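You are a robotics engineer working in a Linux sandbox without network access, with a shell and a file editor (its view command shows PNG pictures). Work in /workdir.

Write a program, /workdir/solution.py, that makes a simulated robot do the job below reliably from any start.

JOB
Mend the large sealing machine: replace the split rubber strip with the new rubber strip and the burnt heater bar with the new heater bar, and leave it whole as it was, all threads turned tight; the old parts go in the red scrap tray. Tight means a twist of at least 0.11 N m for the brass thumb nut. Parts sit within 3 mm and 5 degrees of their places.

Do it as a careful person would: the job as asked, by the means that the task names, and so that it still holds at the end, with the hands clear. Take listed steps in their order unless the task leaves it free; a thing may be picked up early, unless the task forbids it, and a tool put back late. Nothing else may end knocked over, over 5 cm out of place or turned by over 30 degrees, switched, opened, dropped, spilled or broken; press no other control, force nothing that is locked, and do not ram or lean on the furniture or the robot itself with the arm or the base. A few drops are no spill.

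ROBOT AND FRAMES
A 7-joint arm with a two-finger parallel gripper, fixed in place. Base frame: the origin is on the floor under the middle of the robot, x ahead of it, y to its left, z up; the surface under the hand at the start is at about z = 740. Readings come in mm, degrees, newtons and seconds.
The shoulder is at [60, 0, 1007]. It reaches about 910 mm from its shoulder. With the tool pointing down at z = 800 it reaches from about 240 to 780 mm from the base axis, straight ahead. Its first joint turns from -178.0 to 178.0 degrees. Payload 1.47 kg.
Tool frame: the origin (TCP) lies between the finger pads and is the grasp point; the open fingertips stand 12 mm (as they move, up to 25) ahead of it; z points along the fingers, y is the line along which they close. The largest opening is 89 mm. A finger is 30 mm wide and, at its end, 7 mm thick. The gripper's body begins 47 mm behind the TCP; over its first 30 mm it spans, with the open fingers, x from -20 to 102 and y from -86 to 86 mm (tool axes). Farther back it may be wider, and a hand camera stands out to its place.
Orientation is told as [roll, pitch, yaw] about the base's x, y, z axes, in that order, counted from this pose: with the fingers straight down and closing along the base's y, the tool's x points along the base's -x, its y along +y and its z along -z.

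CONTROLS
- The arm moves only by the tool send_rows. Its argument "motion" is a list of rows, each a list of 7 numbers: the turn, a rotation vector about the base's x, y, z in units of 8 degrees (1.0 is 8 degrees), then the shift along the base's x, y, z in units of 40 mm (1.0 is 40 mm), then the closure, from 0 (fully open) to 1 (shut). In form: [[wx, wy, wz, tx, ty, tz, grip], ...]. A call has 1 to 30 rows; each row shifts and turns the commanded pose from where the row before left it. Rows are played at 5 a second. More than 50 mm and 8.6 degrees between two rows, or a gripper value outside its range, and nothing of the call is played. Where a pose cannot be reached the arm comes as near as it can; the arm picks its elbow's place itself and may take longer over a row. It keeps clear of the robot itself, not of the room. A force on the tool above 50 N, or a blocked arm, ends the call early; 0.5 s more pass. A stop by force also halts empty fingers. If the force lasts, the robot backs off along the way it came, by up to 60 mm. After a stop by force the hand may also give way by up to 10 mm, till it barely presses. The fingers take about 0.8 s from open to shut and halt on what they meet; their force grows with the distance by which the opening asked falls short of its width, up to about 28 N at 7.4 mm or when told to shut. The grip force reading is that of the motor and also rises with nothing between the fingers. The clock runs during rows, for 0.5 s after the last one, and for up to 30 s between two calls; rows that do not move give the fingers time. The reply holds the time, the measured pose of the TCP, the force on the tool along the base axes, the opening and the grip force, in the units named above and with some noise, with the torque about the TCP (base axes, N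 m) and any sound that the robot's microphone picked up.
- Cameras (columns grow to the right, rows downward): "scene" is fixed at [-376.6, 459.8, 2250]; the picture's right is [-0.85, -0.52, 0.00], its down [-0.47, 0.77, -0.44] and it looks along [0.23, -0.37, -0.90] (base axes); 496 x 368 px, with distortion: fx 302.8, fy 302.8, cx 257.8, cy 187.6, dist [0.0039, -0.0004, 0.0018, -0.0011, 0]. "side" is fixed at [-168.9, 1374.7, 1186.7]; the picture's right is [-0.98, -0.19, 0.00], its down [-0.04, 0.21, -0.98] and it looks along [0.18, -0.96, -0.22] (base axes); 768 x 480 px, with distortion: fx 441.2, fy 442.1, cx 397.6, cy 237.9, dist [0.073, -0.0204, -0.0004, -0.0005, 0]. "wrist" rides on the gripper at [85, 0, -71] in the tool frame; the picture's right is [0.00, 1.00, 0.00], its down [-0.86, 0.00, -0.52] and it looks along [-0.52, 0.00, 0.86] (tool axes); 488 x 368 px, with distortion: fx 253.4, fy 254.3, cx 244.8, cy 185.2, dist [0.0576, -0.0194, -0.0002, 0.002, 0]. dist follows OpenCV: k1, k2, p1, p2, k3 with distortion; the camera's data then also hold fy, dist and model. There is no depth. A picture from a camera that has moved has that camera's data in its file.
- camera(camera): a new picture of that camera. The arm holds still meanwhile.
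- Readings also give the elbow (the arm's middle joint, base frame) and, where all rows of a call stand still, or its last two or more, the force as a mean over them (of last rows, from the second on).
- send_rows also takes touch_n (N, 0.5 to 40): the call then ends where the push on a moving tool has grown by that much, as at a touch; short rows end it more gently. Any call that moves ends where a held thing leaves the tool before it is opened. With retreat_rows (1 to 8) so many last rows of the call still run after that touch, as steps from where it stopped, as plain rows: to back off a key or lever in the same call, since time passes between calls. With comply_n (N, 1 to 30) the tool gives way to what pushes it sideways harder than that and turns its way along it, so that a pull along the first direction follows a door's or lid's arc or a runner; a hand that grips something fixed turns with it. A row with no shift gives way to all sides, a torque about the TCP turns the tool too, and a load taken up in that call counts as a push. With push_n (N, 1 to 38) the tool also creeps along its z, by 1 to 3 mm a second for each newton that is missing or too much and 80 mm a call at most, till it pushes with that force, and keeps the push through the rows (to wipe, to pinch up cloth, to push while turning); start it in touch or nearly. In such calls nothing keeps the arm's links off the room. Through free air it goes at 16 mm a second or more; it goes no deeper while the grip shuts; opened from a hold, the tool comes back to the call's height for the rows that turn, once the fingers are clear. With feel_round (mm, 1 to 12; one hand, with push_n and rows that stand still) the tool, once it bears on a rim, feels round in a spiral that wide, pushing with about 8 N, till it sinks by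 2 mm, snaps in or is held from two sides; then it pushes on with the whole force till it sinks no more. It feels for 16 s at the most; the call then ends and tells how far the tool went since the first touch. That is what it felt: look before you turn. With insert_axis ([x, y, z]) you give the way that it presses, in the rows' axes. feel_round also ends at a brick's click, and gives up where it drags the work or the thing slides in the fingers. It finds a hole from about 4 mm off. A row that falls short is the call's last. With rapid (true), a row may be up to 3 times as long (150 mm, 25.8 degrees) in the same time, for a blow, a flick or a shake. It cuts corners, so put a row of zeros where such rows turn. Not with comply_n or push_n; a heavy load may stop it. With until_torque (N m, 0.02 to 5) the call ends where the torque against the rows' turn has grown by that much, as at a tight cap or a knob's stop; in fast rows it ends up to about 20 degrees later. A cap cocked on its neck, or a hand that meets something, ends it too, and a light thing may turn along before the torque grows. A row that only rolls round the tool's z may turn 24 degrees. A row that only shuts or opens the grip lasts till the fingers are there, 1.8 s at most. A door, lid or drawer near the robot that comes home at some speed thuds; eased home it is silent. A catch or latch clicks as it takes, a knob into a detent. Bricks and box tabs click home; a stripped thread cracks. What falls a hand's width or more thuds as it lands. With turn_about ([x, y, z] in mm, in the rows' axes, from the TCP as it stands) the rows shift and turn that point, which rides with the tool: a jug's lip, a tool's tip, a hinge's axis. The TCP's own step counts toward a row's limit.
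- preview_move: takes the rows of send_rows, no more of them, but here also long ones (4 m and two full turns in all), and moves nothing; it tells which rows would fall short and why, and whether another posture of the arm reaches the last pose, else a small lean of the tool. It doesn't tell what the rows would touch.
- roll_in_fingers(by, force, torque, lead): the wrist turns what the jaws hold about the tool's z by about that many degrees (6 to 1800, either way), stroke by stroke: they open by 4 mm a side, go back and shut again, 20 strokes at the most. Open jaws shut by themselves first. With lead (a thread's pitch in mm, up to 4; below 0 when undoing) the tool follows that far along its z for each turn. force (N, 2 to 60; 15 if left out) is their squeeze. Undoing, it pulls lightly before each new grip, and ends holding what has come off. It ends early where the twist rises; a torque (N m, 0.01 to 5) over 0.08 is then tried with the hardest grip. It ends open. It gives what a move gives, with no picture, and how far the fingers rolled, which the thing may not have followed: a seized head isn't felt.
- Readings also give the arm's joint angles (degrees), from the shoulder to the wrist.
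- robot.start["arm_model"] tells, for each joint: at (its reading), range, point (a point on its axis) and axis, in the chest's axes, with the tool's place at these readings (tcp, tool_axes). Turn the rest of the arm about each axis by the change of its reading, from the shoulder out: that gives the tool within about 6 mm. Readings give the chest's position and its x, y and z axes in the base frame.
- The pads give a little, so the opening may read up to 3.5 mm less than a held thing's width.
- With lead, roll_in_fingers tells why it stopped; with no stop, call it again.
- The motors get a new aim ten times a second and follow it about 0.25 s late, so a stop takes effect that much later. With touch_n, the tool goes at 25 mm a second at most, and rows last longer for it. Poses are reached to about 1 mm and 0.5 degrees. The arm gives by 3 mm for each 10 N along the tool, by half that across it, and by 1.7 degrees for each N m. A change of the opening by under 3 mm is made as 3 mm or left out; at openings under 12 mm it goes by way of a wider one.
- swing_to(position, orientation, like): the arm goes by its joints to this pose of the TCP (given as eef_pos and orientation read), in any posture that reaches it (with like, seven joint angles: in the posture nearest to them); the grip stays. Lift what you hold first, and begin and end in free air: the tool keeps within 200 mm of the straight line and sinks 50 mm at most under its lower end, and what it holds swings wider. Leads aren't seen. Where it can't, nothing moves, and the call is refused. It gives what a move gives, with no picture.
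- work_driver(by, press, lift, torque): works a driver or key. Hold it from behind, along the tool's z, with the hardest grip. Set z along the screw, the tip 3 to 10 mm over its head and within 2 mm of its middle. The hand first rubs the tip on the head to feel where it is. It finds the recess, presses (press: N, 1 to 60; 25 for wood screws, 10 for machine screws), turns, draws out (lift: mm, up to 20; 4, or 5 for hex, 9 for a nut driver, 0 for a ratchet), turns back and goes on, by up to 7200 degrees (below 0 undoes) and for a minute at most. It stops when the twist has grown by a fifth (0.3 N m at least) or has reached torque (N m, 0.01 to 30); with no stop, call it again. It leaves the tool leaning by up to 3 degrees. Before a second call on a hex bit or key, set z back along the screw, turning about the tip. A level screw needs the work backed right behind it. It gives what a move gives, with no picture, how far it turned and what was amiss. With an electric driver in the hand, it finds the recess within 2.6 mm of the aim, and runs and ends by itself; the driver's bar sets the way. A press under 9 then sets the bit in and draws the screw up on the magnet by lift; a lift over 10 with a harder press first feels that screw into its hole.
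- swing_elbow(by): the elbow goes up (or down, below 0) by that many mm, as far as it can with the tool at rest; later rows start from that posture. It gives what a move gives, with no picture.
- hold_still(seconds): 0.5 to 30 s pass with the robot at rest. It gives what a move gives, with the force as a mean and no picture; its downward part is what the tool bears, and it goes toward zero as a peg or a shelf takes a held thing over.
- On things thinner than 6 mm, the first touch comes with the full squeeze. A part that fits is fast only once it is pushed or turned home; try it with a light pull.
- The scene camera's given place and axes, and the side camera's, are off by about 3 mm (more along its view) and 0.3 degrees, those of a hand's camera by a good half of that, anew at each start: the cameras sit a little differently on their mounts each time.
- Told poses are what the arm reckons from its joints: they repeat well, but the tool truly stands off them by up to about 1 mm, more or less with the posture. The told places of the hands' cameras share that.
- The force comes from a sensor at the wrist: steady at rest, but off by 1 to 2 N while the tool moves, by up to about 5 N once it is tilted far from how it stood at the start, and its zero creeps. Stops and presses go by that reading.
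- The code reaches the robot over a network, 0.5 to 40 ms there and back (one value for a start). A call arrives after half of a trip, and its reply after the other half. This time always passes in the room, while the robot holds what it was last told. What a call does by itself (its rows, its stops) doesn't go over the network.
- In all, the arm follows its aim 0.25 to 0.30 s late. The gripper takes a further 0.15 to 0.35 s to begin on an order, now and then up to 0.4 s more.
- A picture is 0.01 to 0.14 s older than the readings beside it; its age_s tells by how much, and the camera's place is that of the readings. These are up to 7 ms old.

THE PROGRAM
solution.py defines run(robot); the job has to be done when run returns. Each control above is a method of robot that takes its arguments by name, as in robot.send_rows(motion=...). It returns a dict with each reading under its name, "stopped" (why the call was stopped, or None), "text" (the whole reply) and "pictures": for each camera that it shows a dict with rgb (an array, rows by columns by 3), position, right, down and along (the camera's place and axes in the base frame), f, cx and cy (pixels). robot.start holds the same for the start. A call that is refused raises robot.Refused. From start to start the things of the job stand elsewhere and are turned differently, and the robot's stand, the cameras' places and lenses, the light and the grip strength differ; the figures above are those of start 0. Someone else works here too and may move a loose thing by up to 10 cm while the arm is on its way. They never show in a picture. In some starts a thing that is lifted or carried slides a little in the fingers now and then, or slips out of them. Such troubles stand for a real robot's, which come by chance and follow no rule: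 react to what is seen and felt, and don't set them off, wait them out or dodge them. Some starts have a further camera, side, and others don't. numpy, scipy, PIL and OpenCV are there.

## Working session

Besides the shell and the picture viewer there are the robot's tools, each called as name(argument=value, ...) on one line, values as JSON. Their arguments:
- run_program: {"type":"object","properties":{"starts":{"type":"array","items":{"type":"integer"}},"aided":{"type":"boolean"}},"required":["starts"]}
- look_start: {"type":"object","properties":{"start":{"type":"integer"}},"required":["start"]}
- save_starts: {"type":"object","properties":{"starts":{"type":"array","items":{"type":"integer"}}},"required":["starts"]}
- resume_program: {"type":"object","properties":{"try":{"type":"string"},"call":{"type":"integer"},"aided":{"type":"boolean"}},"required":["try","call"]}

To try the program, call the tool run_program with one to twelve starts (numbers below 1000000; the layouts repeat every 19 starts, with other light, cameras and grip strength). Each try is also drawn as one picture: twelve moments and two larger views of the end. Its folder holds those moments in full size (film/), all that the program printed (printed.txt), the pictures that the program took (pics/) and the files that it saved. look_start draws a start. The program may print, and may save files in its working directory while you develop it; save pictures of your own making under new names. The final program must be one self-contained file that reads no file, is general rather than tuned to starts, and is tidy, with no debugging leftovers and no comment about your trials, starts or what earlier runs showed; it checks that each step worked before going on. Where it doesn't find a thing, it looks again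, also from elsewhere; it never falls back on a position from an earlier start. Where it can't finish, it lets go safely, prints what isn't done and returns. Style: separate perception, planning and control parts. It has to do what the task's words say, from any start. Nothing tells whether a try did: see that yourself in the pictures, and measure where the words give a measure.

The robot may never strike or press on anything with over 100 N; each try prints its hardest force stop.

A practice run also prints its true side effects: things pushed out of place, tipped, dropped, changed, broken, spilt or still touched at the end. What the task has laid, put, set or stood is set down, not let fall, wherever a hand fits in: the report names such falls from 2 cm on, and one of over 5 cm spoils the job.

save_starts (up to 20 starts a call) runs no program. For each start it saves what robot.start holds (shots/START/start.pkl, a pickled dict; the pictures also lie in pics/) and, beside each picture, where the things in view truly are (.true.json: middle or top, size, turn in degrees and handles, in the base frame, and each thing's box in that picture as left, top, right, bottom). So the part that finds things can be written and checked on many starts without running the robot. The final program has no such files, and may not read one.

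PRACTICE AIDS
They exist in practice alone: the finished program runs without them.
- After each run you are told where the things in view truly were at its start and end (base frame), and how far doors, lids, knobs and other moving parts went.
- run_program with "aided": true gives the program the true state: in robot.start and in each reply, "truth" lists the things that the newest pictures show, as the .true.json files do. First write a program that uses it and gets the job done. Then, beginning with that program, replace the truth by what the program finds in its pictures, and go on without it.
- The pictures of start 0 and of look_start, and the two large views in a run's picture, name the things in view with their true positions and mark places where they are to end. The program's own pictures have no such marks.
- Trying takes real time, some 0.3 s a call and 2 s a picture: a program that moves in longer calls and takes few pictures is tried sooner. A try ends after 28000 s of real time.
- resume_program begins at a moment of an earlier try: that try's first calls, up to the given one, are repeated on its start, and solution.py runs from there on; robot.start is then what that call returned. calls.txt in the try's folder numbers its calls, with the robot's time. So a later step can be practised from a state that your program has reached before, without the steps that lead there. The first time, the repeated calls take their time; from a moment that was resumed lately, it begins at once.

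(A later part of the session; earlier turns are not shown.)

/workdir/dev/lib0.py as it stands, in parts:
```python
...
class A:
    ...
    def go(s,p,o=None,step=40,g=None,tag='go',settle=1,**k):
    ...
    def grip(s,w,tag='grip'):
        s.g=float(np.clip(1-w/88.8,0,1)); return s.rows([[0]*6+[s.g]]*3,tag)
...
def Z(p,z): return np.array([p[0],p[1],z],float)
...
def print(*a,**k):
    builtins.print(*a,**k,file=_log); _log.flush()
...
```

View /workdir/dev/a.png

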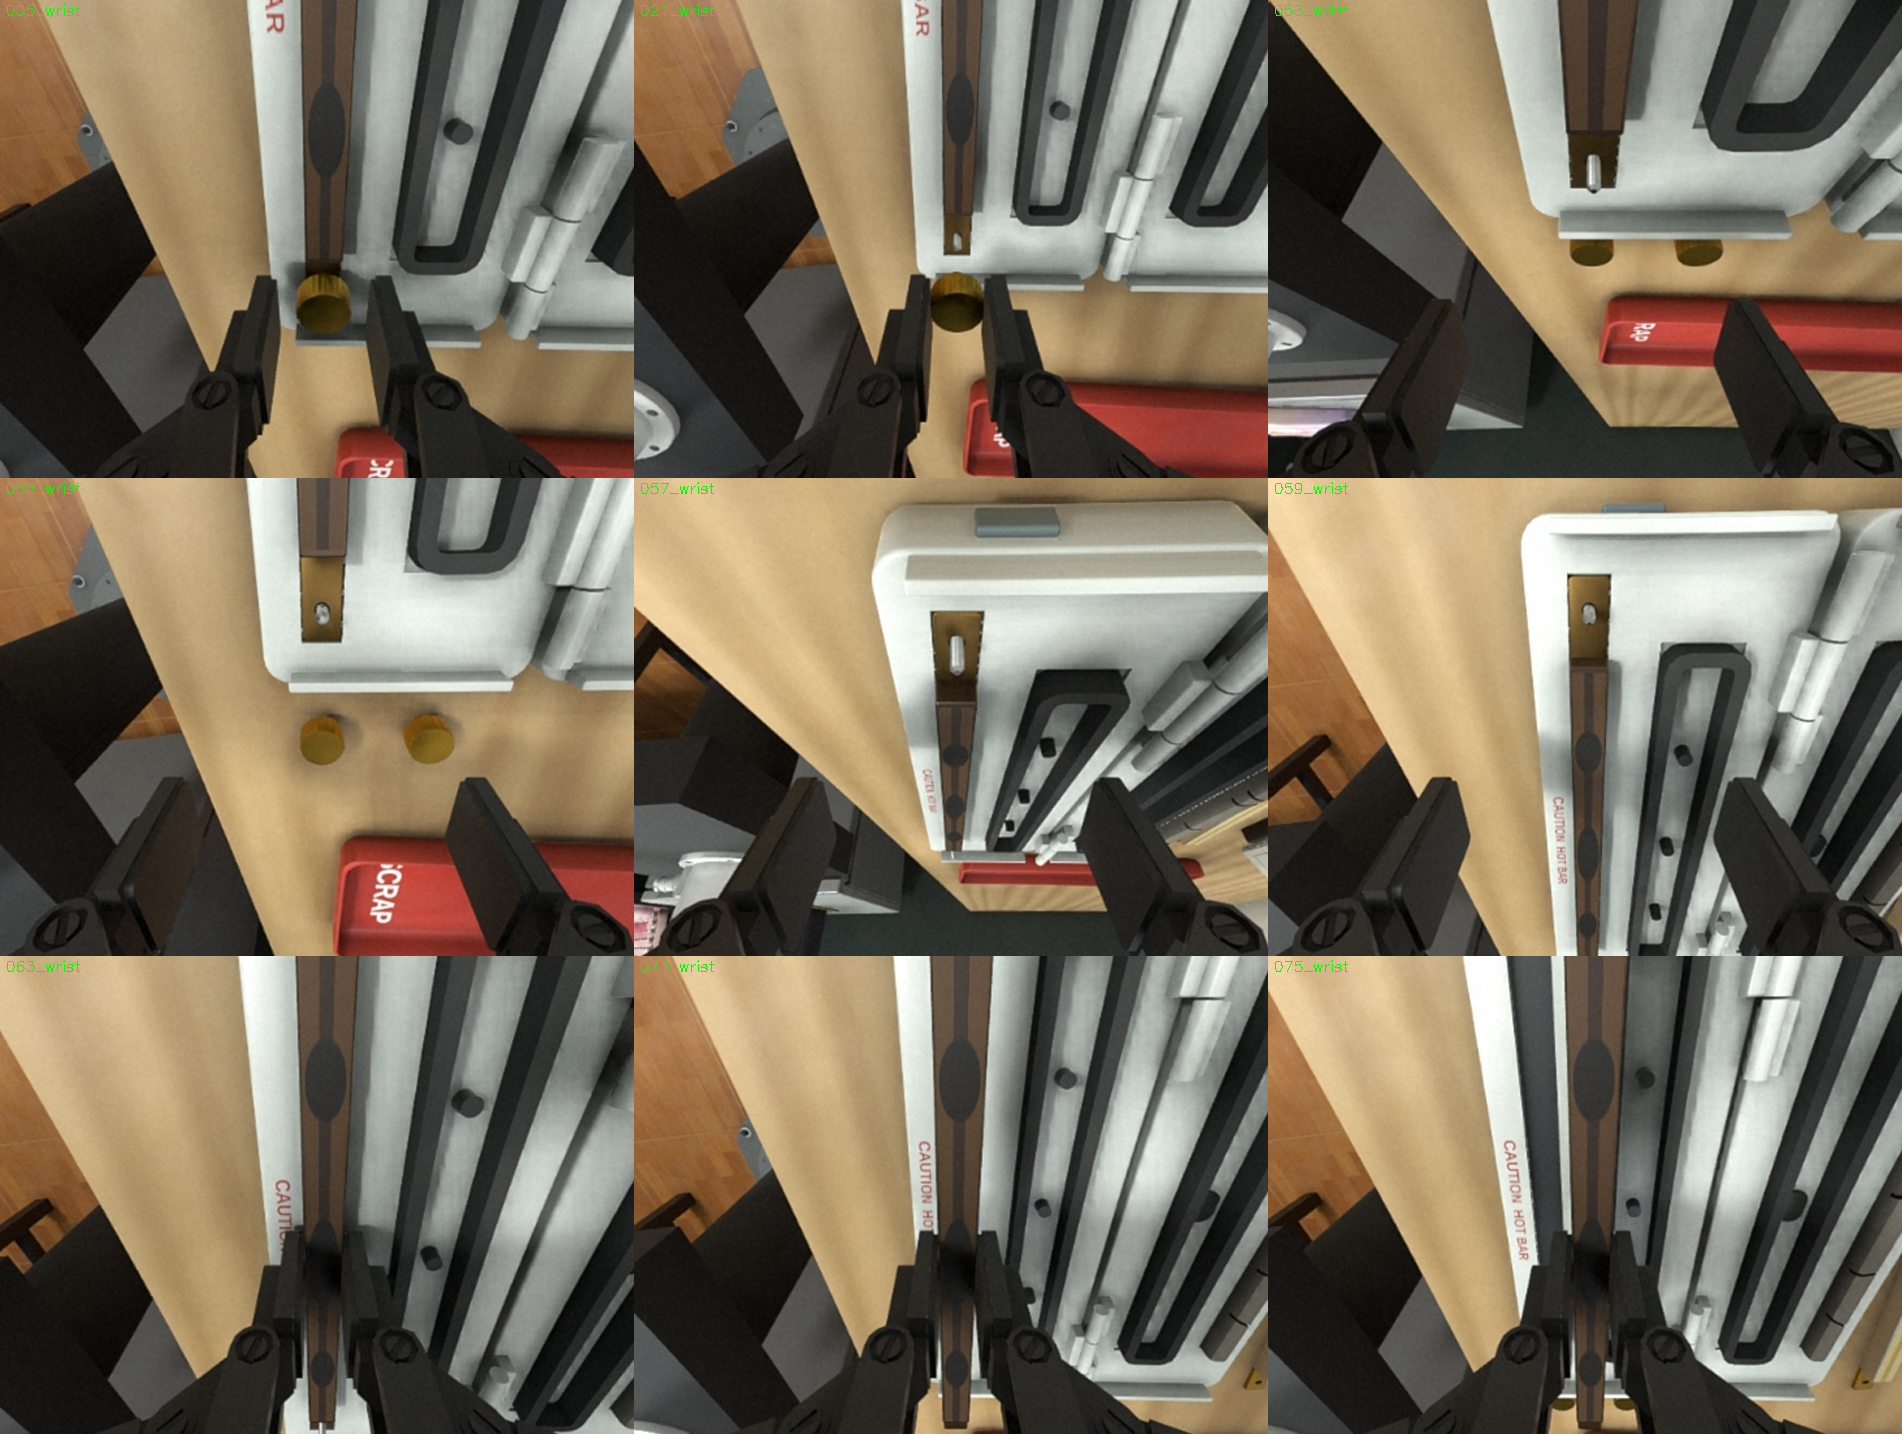

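```bash
cd /workdir; cat >> dev/lib0.py <<'E'
def _fine(s,p,o,n=3,tag='fine'):
    for i in range(n):
        s.go(p,o,step=20,tag=tag,settle=1)
A.fine=_fine
E
cat > solution.py <<'E'
import sys; sys.path.insert(0,'/workdir/dev')
import numpy as np, os, time
from lib0 import *
def run(robot):
    a=A(robot); a.g=1
    yaw=-98; u=np.array([np.cos(np.radians(yaw)),np.sin(np.radians(yaw)),0]); v=np.array([-u[1],u[0],0]); c=np.array([394.6,258.2,0])
    a.watch=['burnt heater bar']
    a.go(Z(c,815))
    for i,(du,dv,dy) in enumerate([(0,0,0),(0.8,0,0),(-.8,0,0),(1.6,0,0),(-1.6,0,0),(0,.8,0),(0,-.8,0),(0,1.5,0),(0,-1.5,0),(0,0,.4),(0,0,-.4)]):
        P=Z(c+u*du+v*dv,807)
        print('---',du,dv,dy,P.round(1))
        a.fine(P,[0,0,yaw+dy],n=4 if i<2 else 2)
        a.touch(-18,n=4,step=1)
        a.go(Z(a.p,810),tag='up')
E
```

```text
(no output)
```

resume_program(try="007_start6", call=75, aided=true)

```text
refused: call: 1 to 65 in that try
```

```bash
cd /workdir; tail -3 runs/007_start6/calls.txt; d=$(ls -d runs/* | tail -1); echo $d; grep -v '^up' $d/log.txt | sed 's/stopped in row.*|/STOP/; s/ w 14.*|//' | cut -c1-200
```

```text
63 462.4 s camera
64 463.4 s send_rows
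65 463.4 s camera
runs/007_start6
swing 4.6 p 419.6 249.5 949.8 o -0.1 0 -90 F 0.2 0 0.1 T 0 0.03 0.01 w 88.7 0.0   
go 6.8 p 378.7 137.7 839.9 o 0 0.1 -97.7 F 0.32 -0.15 -0.24 T 0 0.02 0 w 33.6 0.1   
go 8.0 p 377.8 137.2 801.8 o 0 0.1 -97.7 F 0.67 0.05 -0.35 T 0.02 0.05 0.01 w 33.6 0.0   
grip 9.6 p 377.8 137.1 801.7 o 0.1 0.1 -98.3 F 0.38 -0.2 0.36 T 0.03 0.01 -0.01 w 20.7 28.2   
roll 69.6 p 377.5 137 803.5 o 0.8 -0.1 -98 F 0.24 -0.26 0.44 T 0.04 0.03 -0.01 w 31.5 0.1  {'fingers rolled': -720.0, 'strokes': 6}  | 412 378 773 y-98 t0 764 783 | 378 137 775 y-98 t0 765 784
clock: 69.6
eef_pos: [377.5, 137.0, 803.5]
orientation: [0.8, -0.1, -98.0]
wrist_force: [0.2, -0.2, 0.4]
mean force: [0.24, -0.26, 0.44]
ft_torque: [0.04, 0.03, -0.01]
width: 31.5
grip_force: 0.1
joint angles: [20.2, -5.3, 3.4, 154.5, -0.3, 30.3, -58.2]
elbow: [81.9, 11.8, 1304.0]
chest position: [-0.0, 0.0, 1006.9]
chest axes: [[1.0, 0.0, 0.0], [0.0, 1.0, 0.0], [0.0, 0.0, 1.0]]
fingers rolled: -720.0
strokes: 6 [20.2, -5.3, 3.4, 154.5, -0.3, 30.3, -58.2]
roll 130.1 p 377.4 136.8 804.6 o 1.4 -0.2 -98.5 F 0.59 0.09 0.66 T -0.01 0.09 -0.01 w 31.5 0.0  {'fingers rolled': -720.0, 'strokes': 6}  | 412 378 773 y-98 t0 764 783 | 378 137 776 y-99 t0 767 786
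 [17.4, -5.9, 6.4, 154.9, -0.6, 29.9, -57.1]
roll 191.8 p 377.3 136.7 805.9 o 1.1 -0.3 -98.2 F 0.49 -0.32 0.26 T 0.05 0.07 0 w 31.5 0.0  {'fingers rolled': -720.0, 'strokes': 6}  | 412 378 773 y-98 t0 764 783 | 378 137 778 y-99 t0 768 787
 [17.2, -6.0, 6.6, 154.6, -0.3, 30.6, -57.7]
roll 210.6 p 376.9 136.9 811.8 o -0.5 -0.9 1.9 F 0.4 -0.5 0.1 T 0.07 0.06 0 w 20.7 28.0 it has come off its thread and is still  {'fingers rolled': -280.0, 'strokes': 3}  | 412 378 773 y-98 t0 764 783
 [24.4, -7.0, -0.8, 154.4, -1.8, 32.0, -156.8]
go 216.4 p 377.4 137 840.9 o -0.1 0.2 -97.6 F 0.4 0.1 0.2 T -0.01 0.06 0 w 20.7 27.8    | 412 378 773 y-98 t0 764 783 | 378 137 812 y82 t1 802 822
go 217.7 p 368.4 74.8 829.4 o -0.2 0.1 -97.5 F 0.4 -0.3 0.2 T 0.04 0.06 0 w 20.7 27.5    | 412 378 773 y-98 t0 764 783 | 368 75 801 y82 t1 791 811
go 218.9 p 369.5 74.5 786.3 o -0.2 0.1 -97.5 F 0.3 -0.3 0.4 T 0.04 0.05 0 w 20.7 28.1    | 412 378 773 y-98 t0 764 783 | 370 75 757 y82 t1 748 767
touch 221.4 p 369.8 74.6 778.2 o -0.2 0.1 -97.5 F 0.7 0.1 0.7 T 0 0.06 -0.01 w 20.7 28.1 STOP 370 75 750 y82 t1 740 759
grip 223.0 p 369.8 74.6 778.2 o -0.2 0.1 -97.5 F 0.48 -0.06 0.5 T 0.01 0.08 -0.01 w 35.5 0.1    | 412 378 773 y-98 t0 764 783 | 370 74 749 y82 t0 740 759
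go 224.2 p 368.8 75.3 830.4 o -0.1 0.1 -97.5 F 0.3 0.1 0.4 T -0.02 0.05 -0.01 w 35.5 0.0    | 412 378 773 y-98 t0 764 783 | 370 74 749 y82 t0 740 759
go 227.0 p 412.2 378.1 839.6 o -0.1 0.2 -98 F 0.43 0.13 0.62 T 0.05 0.06 0 w 35.5 0.1   
go 228.2 p 411.8 378.7 801.7 o -0.1 0.2 -98 F 0.6 0.03 0.11 T 0.01 0.04 0 w 35.5 0.0   
grip 230.0 p 411.9 378.7 801.8 o 0 0.2 -98 F 0.47 -0.15 0.63 T 0.04 0.03 -0.02 w 20.7 28.5   
roll 291.7 p 411.8 378 803.6 o -0.8 -0.2 -98.2 F 0.13 0.04 0.61 T 0.02 0.03 -0.01 w 31.5 0.3  {'fingers rolled': -720.0, 'strokes': 6}  | 412 378 775 y-99 t0 765 784 | 370 74 749 y82 t0 740 759
clock: 291.7
eef_pos: [411.8, 378.0, 803.6]
orientation: [-0.8, -0.2, -98.2]
wrist_force: [0.3, -0.1, 0.7]
mean force: [0.13, 0.04, 0.61]
ft_torque: [0.02, 0.03, -0.01]
width: 31.5
grip_force: 0.3
joint angles: [25.3, 24.1, 22.7, 116.3, -12.6, 42.7, -26.1]
elbow: [199.0, 88.2, 1254.9]
chest position: [-0.0, 0.0, 1006.9]
chest axes: [[1.0, 0.0, 0.0], [0.0, 1.0, 0.0], [0.0, 0.0, 1.0]]
fingers rolled: -720.0
strokes: 6 [25.3, 24.1, 22.7, 116.3, -12.6, 42.7, -26.1]
roll 354.7 p 412.1 377.9 805.3 o -1.3 -0.4 -97.4 F 0.23 -0.11 0.31 T 0 0.02 -0.01 w 31.5 0.2  {'fingers rolled': -720.0, 'strokes': 6}  | 412 378 776 y-99 t0 767 786 | 370 74 749 y82 t0 740 759
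 [23.4, 24.4, 24.7, 115.8, -13.3, 43.6, -26.7]
roll 418.1 p 412.2 378.7 807.2 o -1.2 -0.6 -96.6 F 0.18 -0.22 0.35 T 0.01 0.06 0 w 31.5 0.0  {'fingers rolled': -720.0, 'strokes': 6}  | 412 378 778 y-100 t0 768 787 | 370 74 749 y82 t0 740 759
 [23.0, 24.5, 25.3, 115.4, -13.8, 44.3, -26.9]
roll 426.9 p 412.5 378.1 812.7 o 1 0.8 63.5 F 0.2 0 -0.1 T -0.01 0.03 0 w 20.7 27.6 it has come off its thread and is still  {'fingers rolled': -160.0, 'strokes': 2}  | 412 378 783 y60 t2 773 793 | 37
 [-3.0, 35.0, 54.8, 113.9, -35.8, 51.4, -172.4]
go 434.3 p 412.4 377.8 842.5 o 0.3 -0.1 -98 F 0.1 -0.3 0.1 T 0.04 0.02 0 w 20.7 27.9    | 413 378 813 y-101 t1 803 823 | 370 74 749 y82 t0 740 759
go 436.8 p 418.9 68.4 829.9 o 0.2 -0.1 -98 F 0.1 -0.4 0 T 0.05 0.01 0 w 20.7 28.0    | 419 68 800 y-101 t1 791 810 | 370 74 749 y82 t0 740 759
go 437.9 p 418 67.9 786 o 0.2 -0.1 -98 F 0.1 -0.4 0 T 0.06 0.02 -0.01 w 20.7 27.9    | 418 68 756 y-101 t1 747 766 | 370 74 749 y82 t0 740 759
touch 440.3 p 418.7 68.3 779.1 o 0.3 -0.1 -97.9 F 0.1 -0.4 0.5 T 0.07 -0.02 0 w 20.7 27.8 STOP 370 74 749 y82 t0 740 759
grip 441.9 p 418.6 68.3 779.1 o 0.2 -0.1 -97.9 F 0.12 -0.37 0.47 T 0.06 0.02 0 w 35.5 0.1    | 419 68 749 y-101 t0 740 759 | 370 74 749 y82 t0 740 759
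go 443.1 p 418.7 68 829.4 o 0.3 -0.1 -97.9 F -0.1 -0.3 0.2 T 0.04 -0.02 -0.01 w 35.5 0.1    | 419 68 749 y-101 t0 740 759 | 370 74 749 y82 t0 740 759
go 444.7 p 372.1 97.5 810.9 o -0.4 -24.8 -98 F 0.5 0.3 0.1 T -0.01 0.08 -0.03 w 88.7 0.1   
go 446.3 p 369.6 77.3 809.7 o 0.1 0 -98.2 F 0.1 -0.3 0.3 T 0.04 0.02 0 w 88.7 0.1   
go 448.7 p 406.7 339.4 810.1 o 0 -25 -98 F 0.3 0.2 0.4 T 0 0.04 -0.01 w 88.7 0.1   
go 450.4 p 404.3 319.1 810.1 o 0.1 0 -97.9 F 0.1 -0.2 0.4 T 0.04 0.02 0 w 88.7 0.1   
go 452.0 p 394.8 258.1 829.8 o -0.2 0 -98 F -0.17 -0.54 0.5 T 0.01 -0.02 0 w 30.0 0.0   
go 453.2 p 394.5 258.4 792.1 o -0.1 0 -98 F 0.46 0.01 -0.06 T 0.02 -0.01 -0.01 w 30.0 0.1   
grip 455.0 p 394.4 258.5 792.1 o -0.1 0.1 -98 F -0.17 -0.2 0.7 T -0.2 0.02 -0.04 395 258 768 y-98 t0 761 774
go 462.3 p 394.5 258.5 828.5 o -0.1 0 -98 F 0.1 0 -0.5 T 0 -0.01 -0.01 395 258 804 y-98 t0 797 810
go 463.4 p 415.6 254.9 827.9 o -0.1 0 -98 F 0.1 -0.2 -0.5 T 0.02 0 0 416 254 803 y-98 t0 797 810
```

resume_program(try="007_start6", call=65, aided=true)

```text
start 6: the program ran to its end; ended at 534 s after 49 calls; force stops 0; side effects: vs heater old is still touched; picture: runs/008_start6/film.png
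truly, at the start (base frame, mm): large vacuum sealer middle [423.0, 254.0, 758.0], turned -98.0 degrees; new heater bar middle [606.0, 170.0, 746.0], turned -89.0 degrees; brass thumb nut middle [412.0, 379.0, 773.0], turned -98.0 degrees; brass thumb nut middle [378.0, 137.0, 773.0], turned -98.0 degrees; foam ring middle [437.0, 252.0, 768.0], turned -98.0 degrees; foam ring middle [512.0, 241.0, 768.0], turned -98.0 degrees; new rubber strip middle [666.0, 177.0, 747.0], turned -94.0 degrees; split rubber strip middle [554.0, 235.0, 767.0], turned -98.0 degrees; burnt heater bar middle [395.0, 258.0, 767.0], turned -98.0 degrees; scrap top [514.0, -85.0, 744.0], turned -100.0 degrees; red scrap tray middle [514.0, -85.0, 751.0], turned -100.0 degrees; large sealer lid middle [525.0, 239.0, 752.0], turned to 180.0 degrees (shut 0.0, open 180.0)
truly, at the end (base frame, mm): large vacuum sealer middle [423.0, 254.0, 758.0], turned -98.0 degrees; new heater bar middle [606.0, 170.0, 746.0], turned -89.0 degrees; brass thumb nut middle [419.0, 68.0, 749.0], turned -101.0 degrees; brass thumb nut middle [370.0, 74.0, 749.0], turned 82.0 degrees; foam ring middle [437.0, 252.0, 768.0], turned -98.0 degrees; foam ring middle [512.0, 241.0, 768.0], turned -98.0 degrees; new rubber strip middle [666.0, 177.0, 747.0], turned -94.0 degrees; split rubber strip middle [553.0, 235.0, 767.0], turned -98.0 degrees; burnt heater bar middle [395.0, 258.0, 787.0], turned -98.0 degrees; large sealer lid middle [525.0, 239.0, 752.0], turned to 180.0 degrees (shut 0.0, open 180.0); white card box lid flap middle [463.0, 469.0, 741.0], turned to 0.0 degrees (shut 90.0, open 0.0); white card box right lid wing middle [372.0, 548.0, 741.0], turned to 0.0 degrees (shut 90.0, open 0.0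); white card box lid middle [463.0, 550.0, 741.0], turned to 0.0 degrees (shut 90.0, open 0.0); white card box left lid wing middle [554.0, 548.0, 741.0], turned to 0.0 degrees (shut 90.0, open 0.0); red scrap tray middle [514.0, -85.0, 751.0], turned -100.0 degrees; green carton middle [633.0, 540.0, 748.0], turned -85.0 degrees
truly, parts that move: large sealer lid turns from 0 (shut) to 180 (open) degrees: 180 at the start, 180 to 180 on the way, 180 at the end; white card box lid flap turns from 90 (shut) to 0 (open) degrees: 0 at the start, 0 to 0 on the way, 0 at the end; white card box right lid wing turns from 90 (shut) to 0 (open) degrees: 0 at the start, 0 to 0 on the way, 0 at the end; white card box lid turns from 90 (shut) to 0 (open) degrees: 0 at the start, 0 to 0 on the way, 0 at the end; white card box left lid wing turns from 90 (shut) to 0 (open) degrees: 0 at the start, 0 to 0 on the way, 0 at the end; white card box back wall turns from 90 (shut) to 0 (open) degrees: -0 at the start, -0 to -0 on the way, -0 at the end; white card box right back ear turns from 90 (shut) to 0 (open) degrees: 0 at the start, 0 to 0 on the way, 0 at the end
```

```bash
cd /workdir; d=$(ls -d runs/* | tail -1); echo $d; grep -v '^up' $d/log.txt | sed 's/stopped in row.*|/STOP/; s/ w 14.*|//' | cut -c1-130 | head -60
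```

```text
runs/008_start6
go 464.4 p 394.4 258.6 816 o -0.1 0 -98 F 0 -0.1 -0.6 T 0.02 -0.01 0 394 258 791 y-98 t0 785 798
--- 0 0 0 [394.6 258.2 807. ]
fine 465.4 p 394.6 258.3 806.3 o -0.1 0 -98 F -0.1 -0.2 -0.3 T 0.04 -0.02 0 395 258 782 y-98 t0 775 788
fine 466.4 p 394.7 258.1 807.3 o -0.1 0 -98 F -0.2 -0.2 -0.6 T 0.04 -0.03 0 395 257 782 y-98 t0 776 789
fine 467.4 p 394.7 258.2 807.3 o -0.1 0 -98 F -0.3 -0.2 -0.5 T 0.04 -0.05 0 395 257 782 y-98 t0 776 789
fine 468.4 p 394.6 258.1 807.1 o 0.6 0 -98 F -0.1 -0.3 -0.6 T 0.04 -0.02 0 395 257 782 y-98 t1 775 789
touch 472.3 p 394.6 258.7 792.2 o 0.6 0 -98 F -0.7 -0.6 1.6 T -0.15 0.01 -0.02 w 14.1 27.3 STOP 395 258 768 y-98 t0 761 774
--- 0.8 0 0 [394.5 257.4 807. ]
fine 474.3 p 395.1 257 807.2 o -0.1 0 -98 F -0.1 0 -0.8 T 0.01 -0.01 0.01 395 256 782 y-98 t0 776 789
fine 475.3 p 394.2 258 806.8 o -0.1 0 -98 F 0.1 -0.2 -0.4 T 0.04 0.01 0 394 257 782 y-98 t0 776 789
fine 476.3 p 395 257 807.5 o -0.1 0 -98 F -0.2 -0.4 -0.6 T 0.06 -0.05 0.01 395 256 783 y-98 t0 776 789
fine 477.3 p 394.3 257.9 807.2 o -0.1 0 -98 F -0.1 -0.1 -0.5 T 0.02 -0.02 0 394 257 783 y-98 t0 776 789
touch 480.9 p 394 257.7 795.1 o -0.1 0 -98 F -0.3 -0.1 0.7 T 0.19 -0.03 0.05 w 14.1 28.0 STOP 394 257 770 y-98 t0 764 777
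--- -0.8 0 0 [394.7 259.  807. ]
fine 482.8 p 395.1 259.2 806.7 o -0.1 0 -98 F 0 -0.5 -0.7 T 0.07 -0.01 0 395 259 782 y-98 t0 775 789
fine 483.8 p 394.2 258.7 807.5 o -0.1 0 -98 F 0 -0.4 -0.5 T 0.06 -0.01 0 394 258 783 y-98 t0 776 790
touch 487.7 p 394.4 258.6 793.5 o 0.2 0.5 -97.9 F -0.5 -1 0.9 T 0.14 0.02 0.04 w 14.1 28.0 STOP 395 258 769 y-98 t1 761 777
--- 1.6 0 0 [394.4 256.6 807. ]
fine 489.7 p 395.5 256.8 807.2 o 0.2 -0.4 -98 F 0 0.1 -0.5 T 0.03 -0.02 -0.01 396 256 783 y-98 t0 776 789
fine 490.7 p 394.4 256.1 807.2 o -0.1 -0.1 -97.9 F 0.2 0.1 -0.2 T -0.09 0.01 0.03 394 255 783 y-98 t0 776 789
touch 491.9 p 394.3 256.1 807.1 o -0.2 -0.1 -98 F -0.1 -0.1 0.5 T -0.18 0.02 0 w 14.1 27.9 STOP 394 255 783 y-98 t0 776 789
--- -1.6 0 0 [394.8 259.8 807. ]
fine 493.9 p 394.5 259.9 806.9 o -0.1 -0.1 -98 F -0.7 -1.3 0.2 T 0.08 -0.07 0.02 394 259 782 y-98 t0 776 789
fine 494.9 p 394.3 259.6 806.9 o 0.2 0 -98 F -0.4 -0.6 0.2 T -0.1 -0.02 0 394 259 782 y-98 t0 776 789
touch 496.2 p 395 259.2 806.3 o 0.2 0 -98 F -0.2 -0.7 -0.4 T 0.06 -0.04 0.01 w 14.1 28.0 STOP 395 258 782 y-98 t0 775 789
--- 0 0.8 0 [395.4 258.1 807. ]
fine 498.2 p 395.5 258.2 807.1 o -0.1 -0.1 -98 F -0.5 -0.4 -0.9 T 0.06 -0.08 0 396 258 782 y-98 t0 776 789
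fine 499.2 p 395.4 258.1 807 o -0.1 -0.1 -98 F -0.5 0 -1 T 0 -0.07 0 396 258 782 y-98 t0 776 789
touch 502.6 p 395.5 258.7 794.7 o -0.1 0.1 -98 F -0.5 -0.6 1.3 T 0.17 -0.04 0.03 w 14.1 27.8 STOP 396 258 770 y-98 t0 763 777
--- 0 -0.8 0 [393.8 258.3 807. ]
fine 504.6 p 394.3 258.9 807.1 o -0.1 0.1 -98 F -0.5 -0.1 -0.9 T 0.02 -0.08 -0.01 394 258 783 y-98 t0 775 790
fine 505.6 p 393.4 258 806.8 o -0.1 0 -97.9 F -0.1 0 -0.2 T -0.02 -0.1 0.06 394 257 782 y-98 t0 775 789
touch 509.3 p 393.9 257.9 794.7 o -0.1 -0.1 -97.9 F 0.1 -0.2 0.7 T -0.12 -0.02 0.03 w 14.1 27.8 STOP 394 257 770 y-98 t0 764 777
--- 0 1.5 0 [396.1 258.  807. ]
fine 511.3 p 396.2 257.7 806.7 o 0.1 -0.2 -97.9 F -0.7 0.1 -0.5 T 0.02 -0.02 0.03 396 257 782 y-98 t0 776 789
fine 512.3 p 396.3 257.6 806.8 o 0.2 -0.2 -97.9 F -0.6 0 -0.6 T 0.05 -0.03 0.06 396 257 782 y-98 t0 776 789
touch 513.6 p 396.2 257.9 806.6 o 0.2 -0.2 -97.9 F -0.8 0 0.3 T 0.1 -0.02 0.07 w 14.1 27.9 STOP 396 257 782 y-98 t0 775 789
--- 0 -1.5 0 [393.1 258.4 807. ]
fine 515.5 p 392.9 257.9 806.7 o 0 0 -97.7 F 1.5 0.2 0.7 T -0.08 -0.03 0.13 393 257 782 y-98 t0 776 789
fine 516.6 p 391.9 258.4 807.2 o 0 0.1 -98.3 F 0.1 0.1 0.6 T -0.09 0.04 -0.01 392 258 783 y-98 t0 776 790
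touch 519.1 p 392.5 258.5 801.1 o -0.1 0 -98.5 F -0.1 -0.2 1.5 T -0.23 0 0.02 w 14.1 27.2 STOP 393 258 777 y-99 t3 765 790
--- 0 0 0.4 [394.6 258.2 807. ]
fine 521.1 p 394.6 258.2 806.8 o -0.1 0.1 -97.7 F -0.4 -0.1 -0.8 T 0.02 -0.06 0 395 258 783 y-98 t3 770 795
fine 522.1 p 394.6 258.2 807 o 0 0.1 -97.7 F -0.4 -0.2 -0.8 T 0.03 -0.06 0 395 258 783 y-98 t3 771 795
touch 526.4 p 394.7 258.1 791.4 o 0.3 0.6 -97.7 F -0.7 -1 1.6 T 0.27 -0.06 0.02 w 14.1 28.6 STOP 395 258 768 y-98 t0 761 774
--- 0 0 -0.4 [394.6 258.2 807. ]
fine 528.4 p 394.8 258 807.1 o 0.1 0 -98.2 F -0.5 -0.1 -0.6 T 0.01 -0.08 0.01 395 257 783 y-98 t1 775 791
fine 529.4 p 394.9 257.9 807.3 o 0.1 0 -98.2 F -0.4 -0.1 -0.7 T 0.02 -0.06 0.01 395 257 783 y-98 t1 775 791
touch 532.9 p 395.3 258.9 794.6 o 0.1 0.4 -98 F -0.5 -0.5 -0.4 T 0.08 -0.05 0.02 w 14.1 27.9 STOP 395 258 771 y-98 t0 764 778
```

```bash
cd /workdir; cat > solution.py <<'E'
import sys; sys.path.insert(0,'/workdir/dev')
import numpy as np, os, time
from lib0 import *
def run(robot):
    print(time.time())
    a=A(robot)
    a.swing([420,250,850],-90)
    rng=np.random.default_rng(0); cmd=np.zeros(3); D=[]
    for mode in range(3):
        for i in range(40):
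            d=rng.normal(size=3)*[0.1,0.3,1][i%3]-0.2*cmd
            cmd+=d
            n=[1,5,1][mode]
            rows=[[0,0,0,*(d/40/n),0]]*n+[[0]*7]*[0,0,4][mode]
            r=robot.send_rows(motion=[[float(x) for x in q] for q in rows])
            D.append([mode,*cmd,*r['eef_pos'],*r['orientation'],*r['joint angles']])
    np.save('D.npy',D)
    print(time.time())
E
```

```text
(no output)
```

run_program(starts=[6,9], aided=true)

```text
start 6: the program ran to its end; ended at 163 s after 121 calls; force stops 0; side effects: none; picture: runs/009_start6/film.png
truly, at the start (base frame, mm): large vacuum sealer middle [423.0, 254.0, 758.0], turned -98.0 degrees; new heater bar middle [606.0, 170.0, 746.0], turned -89.0 degrees; brass thumb nut middle [412.0, 379.0, 773.0], turned -98.0 degrees; brass thumb nut middle [378.0, 137.0, 773.0], turned -98.0 degrees; foam ring middle [437.0, 252.0, 768.0], turned -98.0 degrees; foam ring middle [512.0, 241.0, 768.0], turned -98.0 degrees; new rubber strip middle [666.0, 177.0, 747.0], turned -94.0 degrees; split rubber strip middle [554.0, 235.0, 767.0], turned -98.0 degrees; burnt heater bar middle [395.0, 258.0, 767.0], turned -98.0 degrees; scrap top [514.0, -85.0, 744.0], turned -100.0 degrees; red scrap tray middle [514.0, -85.0, 751.0], turned -100.0 degrees; large sealer lid middle [525.0, 239.0, 752.0], turned to 180.0 degrees (shut 0.0, open 180.0)
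truly, at the end (base frame, mm): large vacuum sealer middle [423.0, 254.0, 758.0], turned -98.0 degrees; new heater bar middle [606.0, 170.0, 746.0], turned -89.0 degrees; brass thumb nut middle [412.0, 379.0, 773.0], turned -98.0 degrees; brass thumb nut middle [378.0, 137.0, 773.0], turned -98.0 degrees; foam ring middle [437.0, 252.0, 768.0], turned -98.0 degrees; foam ring middle [512.0, 241.0, 768.0], turned -98.0 degrees; new rubber strip middle [666.0, 177.0, 747.0], turned -94.0 degrees; split rubber strip middle [554.0, 235.0, 767.0], turned -98.0 degrees; burnt heater bar middle [395.0, 258.0, 767.0], turned -98.0 degrees; large sealer lid middle [525.0, 239.0, 752.0], turned to 180.0 degrees (shut 0.0, open 180.0); white card box lid flap middle [463.0, 469.0, 741.0], turned to 0.0 degrees (shut 90.0, open 0.0); white card box right lid wing middle [372.0, 548.0, 741.0], turned to 0.0 degrees (shut 90.0, open 0.0); white card box lid middle [463.0, 550.0, 741.0], turned to 0.0 degrees (shut 90.0, open 0.0); white card box left lid wing middle [554.0, 548.0, 741.0], turned to 0.0 degrees (shut 90.0, open 0.0); red scrap tray middle [514.0, -85.0, 751.0], turned -100.0 degrees; green carton middle [633.0, 540.0, 748.0], turned -85.0 degrees
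truly, parts that move: large sealer lid turns from 0 (shut) to 180 (open) degrees: 180 at the start, 180 to 180 on the way, 180 at the end; white card box lid flap turns from 90 (shut) to 0 (open) degrees: 0 at the start, 0 to 0 on the way, 0 at the end; white card box right lid wing turns from 90 (shut) to 0 (open) degrees: 0 at the start, 0 to 0 on the way, 0 at the end; white card box lid turns from 90 (shut) to 0 (open) degrees: 0 at the start, 0 to 0 on the way, 0 at the end; white card box left lid wing turns from 90 (shut) to 0 (open) degrees: 0 at the start, 0 to 0 on the way, 0 at the end

start 9: the program ran to its end; ended at 157 s after 121 calls; force stops 0; side effects: none; picture: runs/009_start9/film.png
truly, at the start (base frame, mm): large vacuum sealer middle [532.0, 161.0, 758.0], turned -93.0 degrees; new heater bar middle [714.0, 176.0, 746.0], turned -90.0 degrees; brass thumb nut middle [510.0, 284.0, 773.0], turned -93.0 degrees; brass thumb nut middle [498.0, 40.0, 773.0], turned -93.0 degrees; foam ring middle [545.0, 160.0, 768.0], turned -93.0 degrees; foam ring middle [621.0, 156.0, 768.0], turned -93.0 degrees; new rubber strip middle [766.0, 184.0, 747.0], turned -96.0 degrees; split rubber strip middle [663.0, 154.0, 767.0], turned -93.0 degrees; burnt heater bar middle [504.0, 162.0, 767.0], turned -93.0 degrees; scrap top [586.0, -140.0, 744.0], turned -79.0 degrees; red scrap tray middle [586.0, -140.0, 751.0], turned -79.0 degrees
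truly, at the end (base frame, mm): large vacuum sealer middle [532.0, 161.0, 758.0], turned -93.0 degrees; new heater bar middle [714.0, 176.0, 746.0], turned -90.0 degrees; brass thumb nut middle [510.0, 284.0, 773.0], turned -93.0 degrees; brass thumb nut middle [498.0, 40.0, 773.0], turned -93.0 degrees; foam ring middle [545.0, 160.0, 768.0], turned -93.0 degrees; foam ring middle [621.0, 156.0, 768.0], turned -93.0 degrees; new rubber strip middle [766.0, 184.0, 747.0], turned -96.0 degrees; split rubber strip middle [663.0, 154.0, 767.0], turned -93.0 degrees; burnt heater bar middle [504.0, 162.0, 767.0], turned -93.0 degrees; scrap top [586.0, -140.0, 744.0], turned -79.0 degrees; white card box lid flap middle [563.0, 419.0, 741.0], turned to 0.0 degrees (shut 90.0, open 0.0); large sealer lid middle [635.0, 156.0, 752.0], turned to 180.0 degrees (shut 0.0, open 180.0); white card box right lid wing middle [472.0, 498.0, 741.0], turned to 0.0 degrees (shut 90.0, open 0.0); white card box lid middle [563.0, 500.0, 741.0], turned to 0.0 degrees (shut 90.0, open 0.0); white card box right back ear middle [463.0, 587.0, 741.0], turned to 0.0 degrees (shut 90.0, open 0.0); white card box left lid wing middle [654.0, 498.0, 741.0], turned to 0.0 degrees (shut 90.0, open 0.0)
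truly, parts that move: white card box lid flap turns from 90 (shut) to 0 (open) degrees: 0 at the start, 0 to 0 on the way, 0 at the end; large sealer lid turns from 0 (shut) to 180 (open) degrees: 180 at the start, 180 to 180 on the way, 180 at the end; white card box right lid wing turns from 90 (shut) to 0 (open) degrees: 0 at the start, 0 to 0 on the way, 0 at the end; white card box lid turns from 90 (shut) to 0 (open) degrees: 0 at the start, 0 to 0 on the way, 0 at the end; white card box right back ear turns from 90 (shut) to 0 (open) degrees: 0 at the start, 0 to 0 on the way, 0 at the end; white card box left lid wing turns from 90 (shut) to 0 (open) degrees: 0 at the start, 0 to 0 on the way, 0 at the end
```

```bash
cd /workdir; for d in $(ls -d runs/* | tail -2); do echo $d; cut -c1-60 $d/log.txt; python3 -c "
import numpy as np
np.set_printoptions(precision=2,suppress=True,linewidth=200)
D=np.load('$d/D.npy'); e=D[:,4:7]-D[:,1:4]-[420,250,850]
for m in range(3): print(m,e[D[:,0]==m].mean(0),e[D[:,0]==m].std(0),D[D[:,0]==m,7:10].std(0))
d=np.diff(D[:,1:4],axis=0)
for i in range(1,16): print(d[i-1],e[i],D[i,7:10])
"; done
```

```text
runs/009_start6
1798524288.3011832
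swing 4.6 p 419.8 250.2 849.9 o 0.1 -0.2 -90 F 0.3 0 0.1 T 0
1798524353.9346006
0 [-0.18 -0.05  0.06] [0.25 0.35 0.33] [0.   0.   0.02]
1 [-0.38  0.94  0.54] [0.4  0.54 0.47] [0.   0.   0.03]
2 [-0.14  1.26  0.49] [0.23 0.25 0.34] [0. 0. 0.]
[ 0.03 -0.16  0.1 ] [-0.24  0.37  0.04] [  0.1  -0.2 -90.1]
[ 1.3   0.98 -0.74] [-0.64  0.09  0.68] [  0.1  -0.2 -90.1]
[-0.39 -0.22  0.12] [-0.14  0.41  0.56] [  0.1  -0.2 -90.1]
[-0.89 -0.18 -0.28] [-0.06 -0.   -0.26] [  0.1  -0.2 -90.1]
[-0.74 -0.62 -0.17] [-0.31 -0.18  0.01] [  0.1  -0.2 -90.1]
[0.18 0.15 0.17] [-0.49 -0.33 -0.16] [  0.1  -0.2 -90.1]
[ 0.51 -0.18  0.25] [-0.1   0.66 -0.41] [  0.1  -0.2 -90.1]
[ 0.9   0.15 -0.65] [-0.31 -0.39  0.13] [  0.1  -0.2 -90.1]
[-0.27 -0.02  0.25] [-0.03 -0.36 -0.12] [  0.1  -0.2 -90.1]
[-0.43 -0.04  0.13] [ 0.4  -0.33 -0.25] [  0.1  -0.2 -90.1]
[0.5  0.25 0.51] [-0.4  -0.48  0.25] [  0.1  -0.2 -90.1]
[-0.21 -0.03  0.13] [-0.1  -0.35  0.22] [  0.1  -0.2 -90.1]
[ 0.35 -0.39  0.48] [-0.45 -0.06 -0.36] [  0.1  -0.2 -90.1]
[1.18 0.85 0.19] [ 0.08  0.29 -0.35] [  0.1  -0.2 -90.1]
[-0.44  0.04  0.09] [-0.19 -0.55  0.56] [  0.1  -0.2 -90.1]
runs/009_start9
1798524288.060041
swing 4.3 p 419.9 250.1 849.8 o 0.2 0.1 -89.9 F 0.1 0 0.3 T 
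1798524350.1233156
0 [-0.1  -0.12 -0.01] [0.3  0.33 0.35] [0. 0. 0.]
1 [-0.32  0.7   0.55] [0.34 0.47 0.45] [0. 0. 0.]
2 [-0.32  1.12  0.45] [0.29 0.32 0.31] [0. 0. 0.]
[ 0.03 -0.16  0.1 ] [-0.14  0.17 -0.16] [  0.2   0.1 -90. ]
[ 1.3   0.98 -0.74] [-0.04 -0.61  0.38] [  0.2   0.1 -90. ]
[-0.39 -0.22  0.12] [ 0.26 -0.39  0.16] [  0.2   0.1 -90. ]
[-0.89 -0.18 -0.28] [-0.06 -0.2  -0.46] [  0.2   0.1 -90. ]
[-0.74 -0.62 -0.17] [-0.31  0.12 -0.19] [  0.2   0.1 -90. ]
[0.18 0.15 0.17] [-0.39 -0.03 -0.26] [  0.2   0.1 -90. ]
[ 0.51 -0.18  0.25] [ 0.2   0.26 -0.31] [  0.2   0.1 -90. ]
[ 0.9   0.15 -0.65] [0.29 0.11 0.13] [  0.2   0.1 -90. ]
[-0.27 -0.02  0.25] [-0.43  0.24 -0.22] [  0.2   0.1 -90. ]
[-0.43 -0.04  0.13] [-0.    0.27 -0.25] [  0.2   0.1 -90. ]
[0.5  0.25 0.51] [-0.4   0.22  0.35] [  0.2   0.1 -90. ]
[-0.21 -0.03  0.13] [-0.2   0.25  0.12] [  0.2   0.1 -90. ]
[ 0.35 -0.39  0.48] [-0.55  0.64 -0.36] [  0.2   0.1 -90. ]
[1.18 0.85 0.19] [ 0.08 -0.11 -0.25] [  0.2   0.1 -90. ]
[-0.44  0.04  0.09] [ 0.51 -0.15 -0.34] [  0.2   0.1 -90. ]
```

```bash
cd /workdir; python3 -c "
import numpy as np
np.set_printoptions(precision=2,suppress=True,linewidth=200)
A=[np.load(f'runs/009_start{k}/D.npy') for k in (6,9)]
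d=np.diff(A[0][:,1:4],axis=0)
for i in list(range(40,62))+list(range(80,98)):
    print(i,d[i-1],'%.2f'%np.linalg.norm(d[i-1]),*[str(D[i,4:7]-D[i-1,4:7])+str(D[i,4:7]-D[i,1:4]-[420,250,850]) for D in A])
"
```

```text
40 [ 0.08  0.28 -0.33] 0.44 [ 0.3  1.6 -1.1][-0.27  0.79 -0.44] [0. 0. 0.][-0.37 -0.21 -0.34]
41 [-0.44  0.1  -0.5 ] 0.67 [-0.8 -0.9  0.1][-0.62 -0.21  0.16] [-0.1  0.  -0.9][-0.02 -0.31 -0.74]
42 [-1.35  0.38 -0.74] 1.58 [-1.1  0.1 -0.8][-0.38 -0.49  0.1 ] [-2.4  0.6  0.2][-1.08 -0.09  0.2 ]
43 [ 0.24 -0.06  0.01] 0.25 [0.1 0.1 0. ][-0.52 -0.33  0.09] [0.1 0.  0. ][-1.22 -0.03  0.19]
44 [ 0.4   0.45 -0.03] 0.61 [-0.1  1.8 -0.3][-1.02  1.02 -0.18] [ 1.3  0.  -0.1][-0.32 -0.48  0.12]
45 [1.26 1.37 1.13] 2.18 [1.9 0.8 1.2][-0.38  0.46 -0.12] [1.  1.7 1. ][-0.58 -0.14 -0.02]
46 [-0.27 -0.19 -0.21] 0.39 [-0.7 -0.5  0.1][-0.81  0.14  0.19] [-0.1 -0.1 -0.1][-0.41 -0.06  0.09]
47 [ 0.15 -0.16 -0.09] 0.23 [ 0.   0.  -0.1][-0.95  0.3   0.18] [0. 0. 0.][-0.55  0.1   0.18]
48 [ 0.31 -0.6  -2.09] 2.19 [ 0.   0.  -2.1][-1.26  0.9   0.16] [ 0.   0.  -1.8][-0.86  0.7   0.46]
49 [-0.08 -0.2   0.34] 0.40 [0.1 0.1 0.1][-1.08  1.2  -0.08] [0.1 0.  0.1][-0.68  0.9   0.22]
50 [-0.14 -0.05 -0.09] 0.18 [-0.1  0.   0. ][-1.04  1.26  0.01] [0. 0. 0.][-0.54  0.96  0.31]
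51 [-0.54 -0.08 -1.3 ] 1.41 [ 0.  -0.1 -1.1][-0.5   1.24  0.22] [ 0.  -0.1 -1.4][0.   0.94 0.22]
52 [ 0.11 -0.06  0.32] 0.35 [0.1 0.1 0.1][-0.51  1.4  -0.01] [0.  0.  0.1][-0.11  1.   -0.01]
53 [-0.66  0.11  0.29] 0.73 [0.  0.  1.2][0.15 1.29 0.9 ] [-1.  -0.1  1. ][-0.45  0.79  0.7 ]
54 [-0.34 -0.3   2.14] 2.18 [-1.1 -0.8  2. ][-0.61  0.78  0.77] [ 0.  -0.2  2.5][-0.11  0.88  1.07]
55 [ 0.25  0.01 -0.26] 0.36 [0. 0. 0.][-0.86  0.78  1.02] [ 0.   0.1 -1.4][-0.36  0.98 -0.08]
56 [0.7  0.27 0.26] 0.80 [ 0.9  0.5 -0.2][-0.66  1.01  0.56] [0.9 0.2 1.2][-0.16  0.91  0.86]
57 [0.12 0.86 0.26] 0.90 [0.4 1.6 0.2][-0.38  1.75  0.49] [ 0.   1.1 -0.2][-0.28  1.15  0.39]
58 [ 0.11 -0.25 -0.31] 0.41 [0. 0. 0.][-0.48  2.    0.8 ] [ 0.  -0.1  0. ][-0.38  1.3   0.7 ]
59 [ 0.33 -0.76 -0.17] 0.85 [ 0.6 -1.   0. ][-0.22  1.76  0.97] [ 0.1 -0.9  0.2][-0.62  1.16  1.07]
60 [-0.25 -1.07  0.55] 1.23 [-0.3 -1.2 -0.2][-0.27  1.63  0.23] [ 0.1 -1.2 -0.1][-0.27  1.03  0.43]
61 [-0.01  0.14 -0.12] 0.19 [0. 0. 0.][-0.25  1.49  0.35] [-0.1  0.   0. ][-0.35  0.89  0.55]
80 [0.32 0.13 0.38] 0.52 [0.  0.  0.1][-0.37  0.89  0.31] [0. 0. 0.][-0.47  0.79  0.51]
81 [-0.02  0.67  0.28] 0.72 [0.3 1.2 0.7][-0.05  1.42  0.73] [-0.4  1.1 -0.2][-0.85  1.22  0.03]
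82 [-0.25  2.56 -0.16] 2.57 [-0.3  2.3  0.2][-0.1   1.16  1.09] [0.1 2.3 0.3][-0.5   0.96  0.49]
83 [ 0.06 -0.49  0.19] 0.53 [0.  0.  0.1][-0.16  1.65  0.99] [ 0.   0.  -0.1][-0.56  1.45  0.19]
84 [ 0.49 -0.69  0.4 ] 0.93 [ 0.7 -0.8 -0.2][0.05 1.54 0.39] [ 0.4 -1.1  0.7][-0.65  1.04  0.49]
85 [ 0.92 -0.94  0.24] 1.34 [ 0.5 -1.   0.2][-0.37  1.48  0.35] [ 0.7 -0.6  0.5][-0.87  1.38  0.75]
86 [-0.2   0.15 -0.04] 0.25 [0. 0. 0.][-0.17  1.33  0.39] [ 0.   0.  -0.1][-0.67  1.23  0.69]
87 [-0.21 -0.43 -0.07] 0.49 [0. 0. 0.][0.04 1.76 0.46] [0. 0. 0.][-0.46  1.66  0.76]
88 [-0.04  0.74 -0.56] 0.93 [0. 0. 0.][0.08 1.02 1.02] [ 0.1 -0.2 -1. ][-0.32  0.72  0.32]
89 [-0.04 -0.32  0.08] 0.33 [0. 0. 0.][0.12 1.34 0.94] [0.  0.1 0.1][-0.28  1.14  0.34]
90 [ 0.81  0.2  -0.09] 0.84 [0. 0. 0.][-0.69  1.14  1.02] [ 1.2  0.2 -0.1][0.11 1.14 0.32]
91 [-1.52 -1.13  0.14] 1.89 [-0.9 -0.5  0.1][-0.08  1.77  0.98] [-1.8 -1.5 -0.2][-0.18  0.77 -0.02]
92 [ 0.13 -0.    0.01] 0.13 [0. 0. 0.][-0.2   1.77  0.97] [ 0.   0.  -0.1][-0.3   0.77 -0.13]
93 [0.53 0.21 0.02] 0.57 [0. 0. 0.][-0.73  1.56  0.95] [0.8 0.3 0.3][-0.03  0.86  0.15]
94 [-0.23 -0.5  -2.81] 2.86 [ 0.6 -0.8 -3.2][0.1  1.26 0.56] [-0.7 -0.1 -2.1][-0.5   1.26  0.86]
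95 [0.05 0.02 0.59] 0.59 [0. 0. 0.][ 0.05  1.23 -0.03] [0. 0. 0.][-0.55  1.23  0.27]
96 [-0.16  0.35  0.22] 0.44 [-0.1  0.2  1. ][0.11 1.09 0.74] [0. 0. 0.][-0.39  0.89  0.04]
97 [-1.37  0.7   1.28] 2.00 [-1.6  0.7  1.1][-0.12  1.09  0.56] [-1.2  0.9  1.9][-0.22  1.09  0.66]
```

```bash
cd /workdir; cat > solution.py <<'E'
import sys; sys.path.insert(0,'/workdir/dev')
import numpy as np, os, time
from lib0 import *
def run(robot):
    a=A(robot); a.g=1
    yaw=-98; u=np.array([np.cos(np.radians(yaw)),np.sin(np.radians(yaw)),0]); v=np.array([-u[1],u[0],0]); c=np.array([394.6,258.2,0])
    a.watch=['burnt heater bar']
    a.go(Z(c,815)); a.go(Z(c+v*0.6,809),[0,0,yaw]); a.touch(-20,n=10,step=1); a.grip(28); a.go(Z(c,830),g=1-34/88.8)
    a.watch=['brass thumb nut']
    P=np.array([369.8,74.4,0]); a.go(Z(P,830)); a.go(Z(P,778),settle=2); a.grip(0); a.go(Z(P,825)); 
    S=np.array([377.5,137.1,0]); a.go(Z(S,825))
    for du,dv in [(0,0),(0,1),(0,-1),(0,1.7),(0,-1.7),(0,2.5),(1.5,0),(-1.5,0),(0,0)]:
        print('---',du,dv,(S+u*du+v*dv).round(1))
        a.go(Z(S+u*du+v*dv,817),[0,0,yaw]); a.touch(-15,n=5,step=1)
        if (du,dv)!=(0,0) or a.n==0: a.go(Z(a.p,820),tag='up')
        a.n+=1
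    # thread on with own strokes
    def turn(deg,dz=0,tag='turn',**k):
        n=int(np.ceil(abs(deg)/23.9))
        return a.rows([[0,0,-deg/n/8,0,0,dz/n/40,a.g]]*n,tag,**k)
    a.rows([[0,0,0,0,0,-1/40,1]],'press')
    turn(150,-0.3); 
    a.rows([[0,0,0,0,0,1.5/40,1]],'pull'); a.rows([[0,0,0,0,0,-1.5/40,1]],'back')
    for i in range(14):
        a.grip(30,tag='up'); turn(-220,tag='up'); a.grip(0,tag='up')
        r=turn(220,-0.7*220/360,until_torque=0.06); print(r['joint angles'])
        if r['stopped']: print(r['text'][-300:]); break
    for i in range(25):
        turn(3,tag='slow')
E
```

```text
(no output)
```

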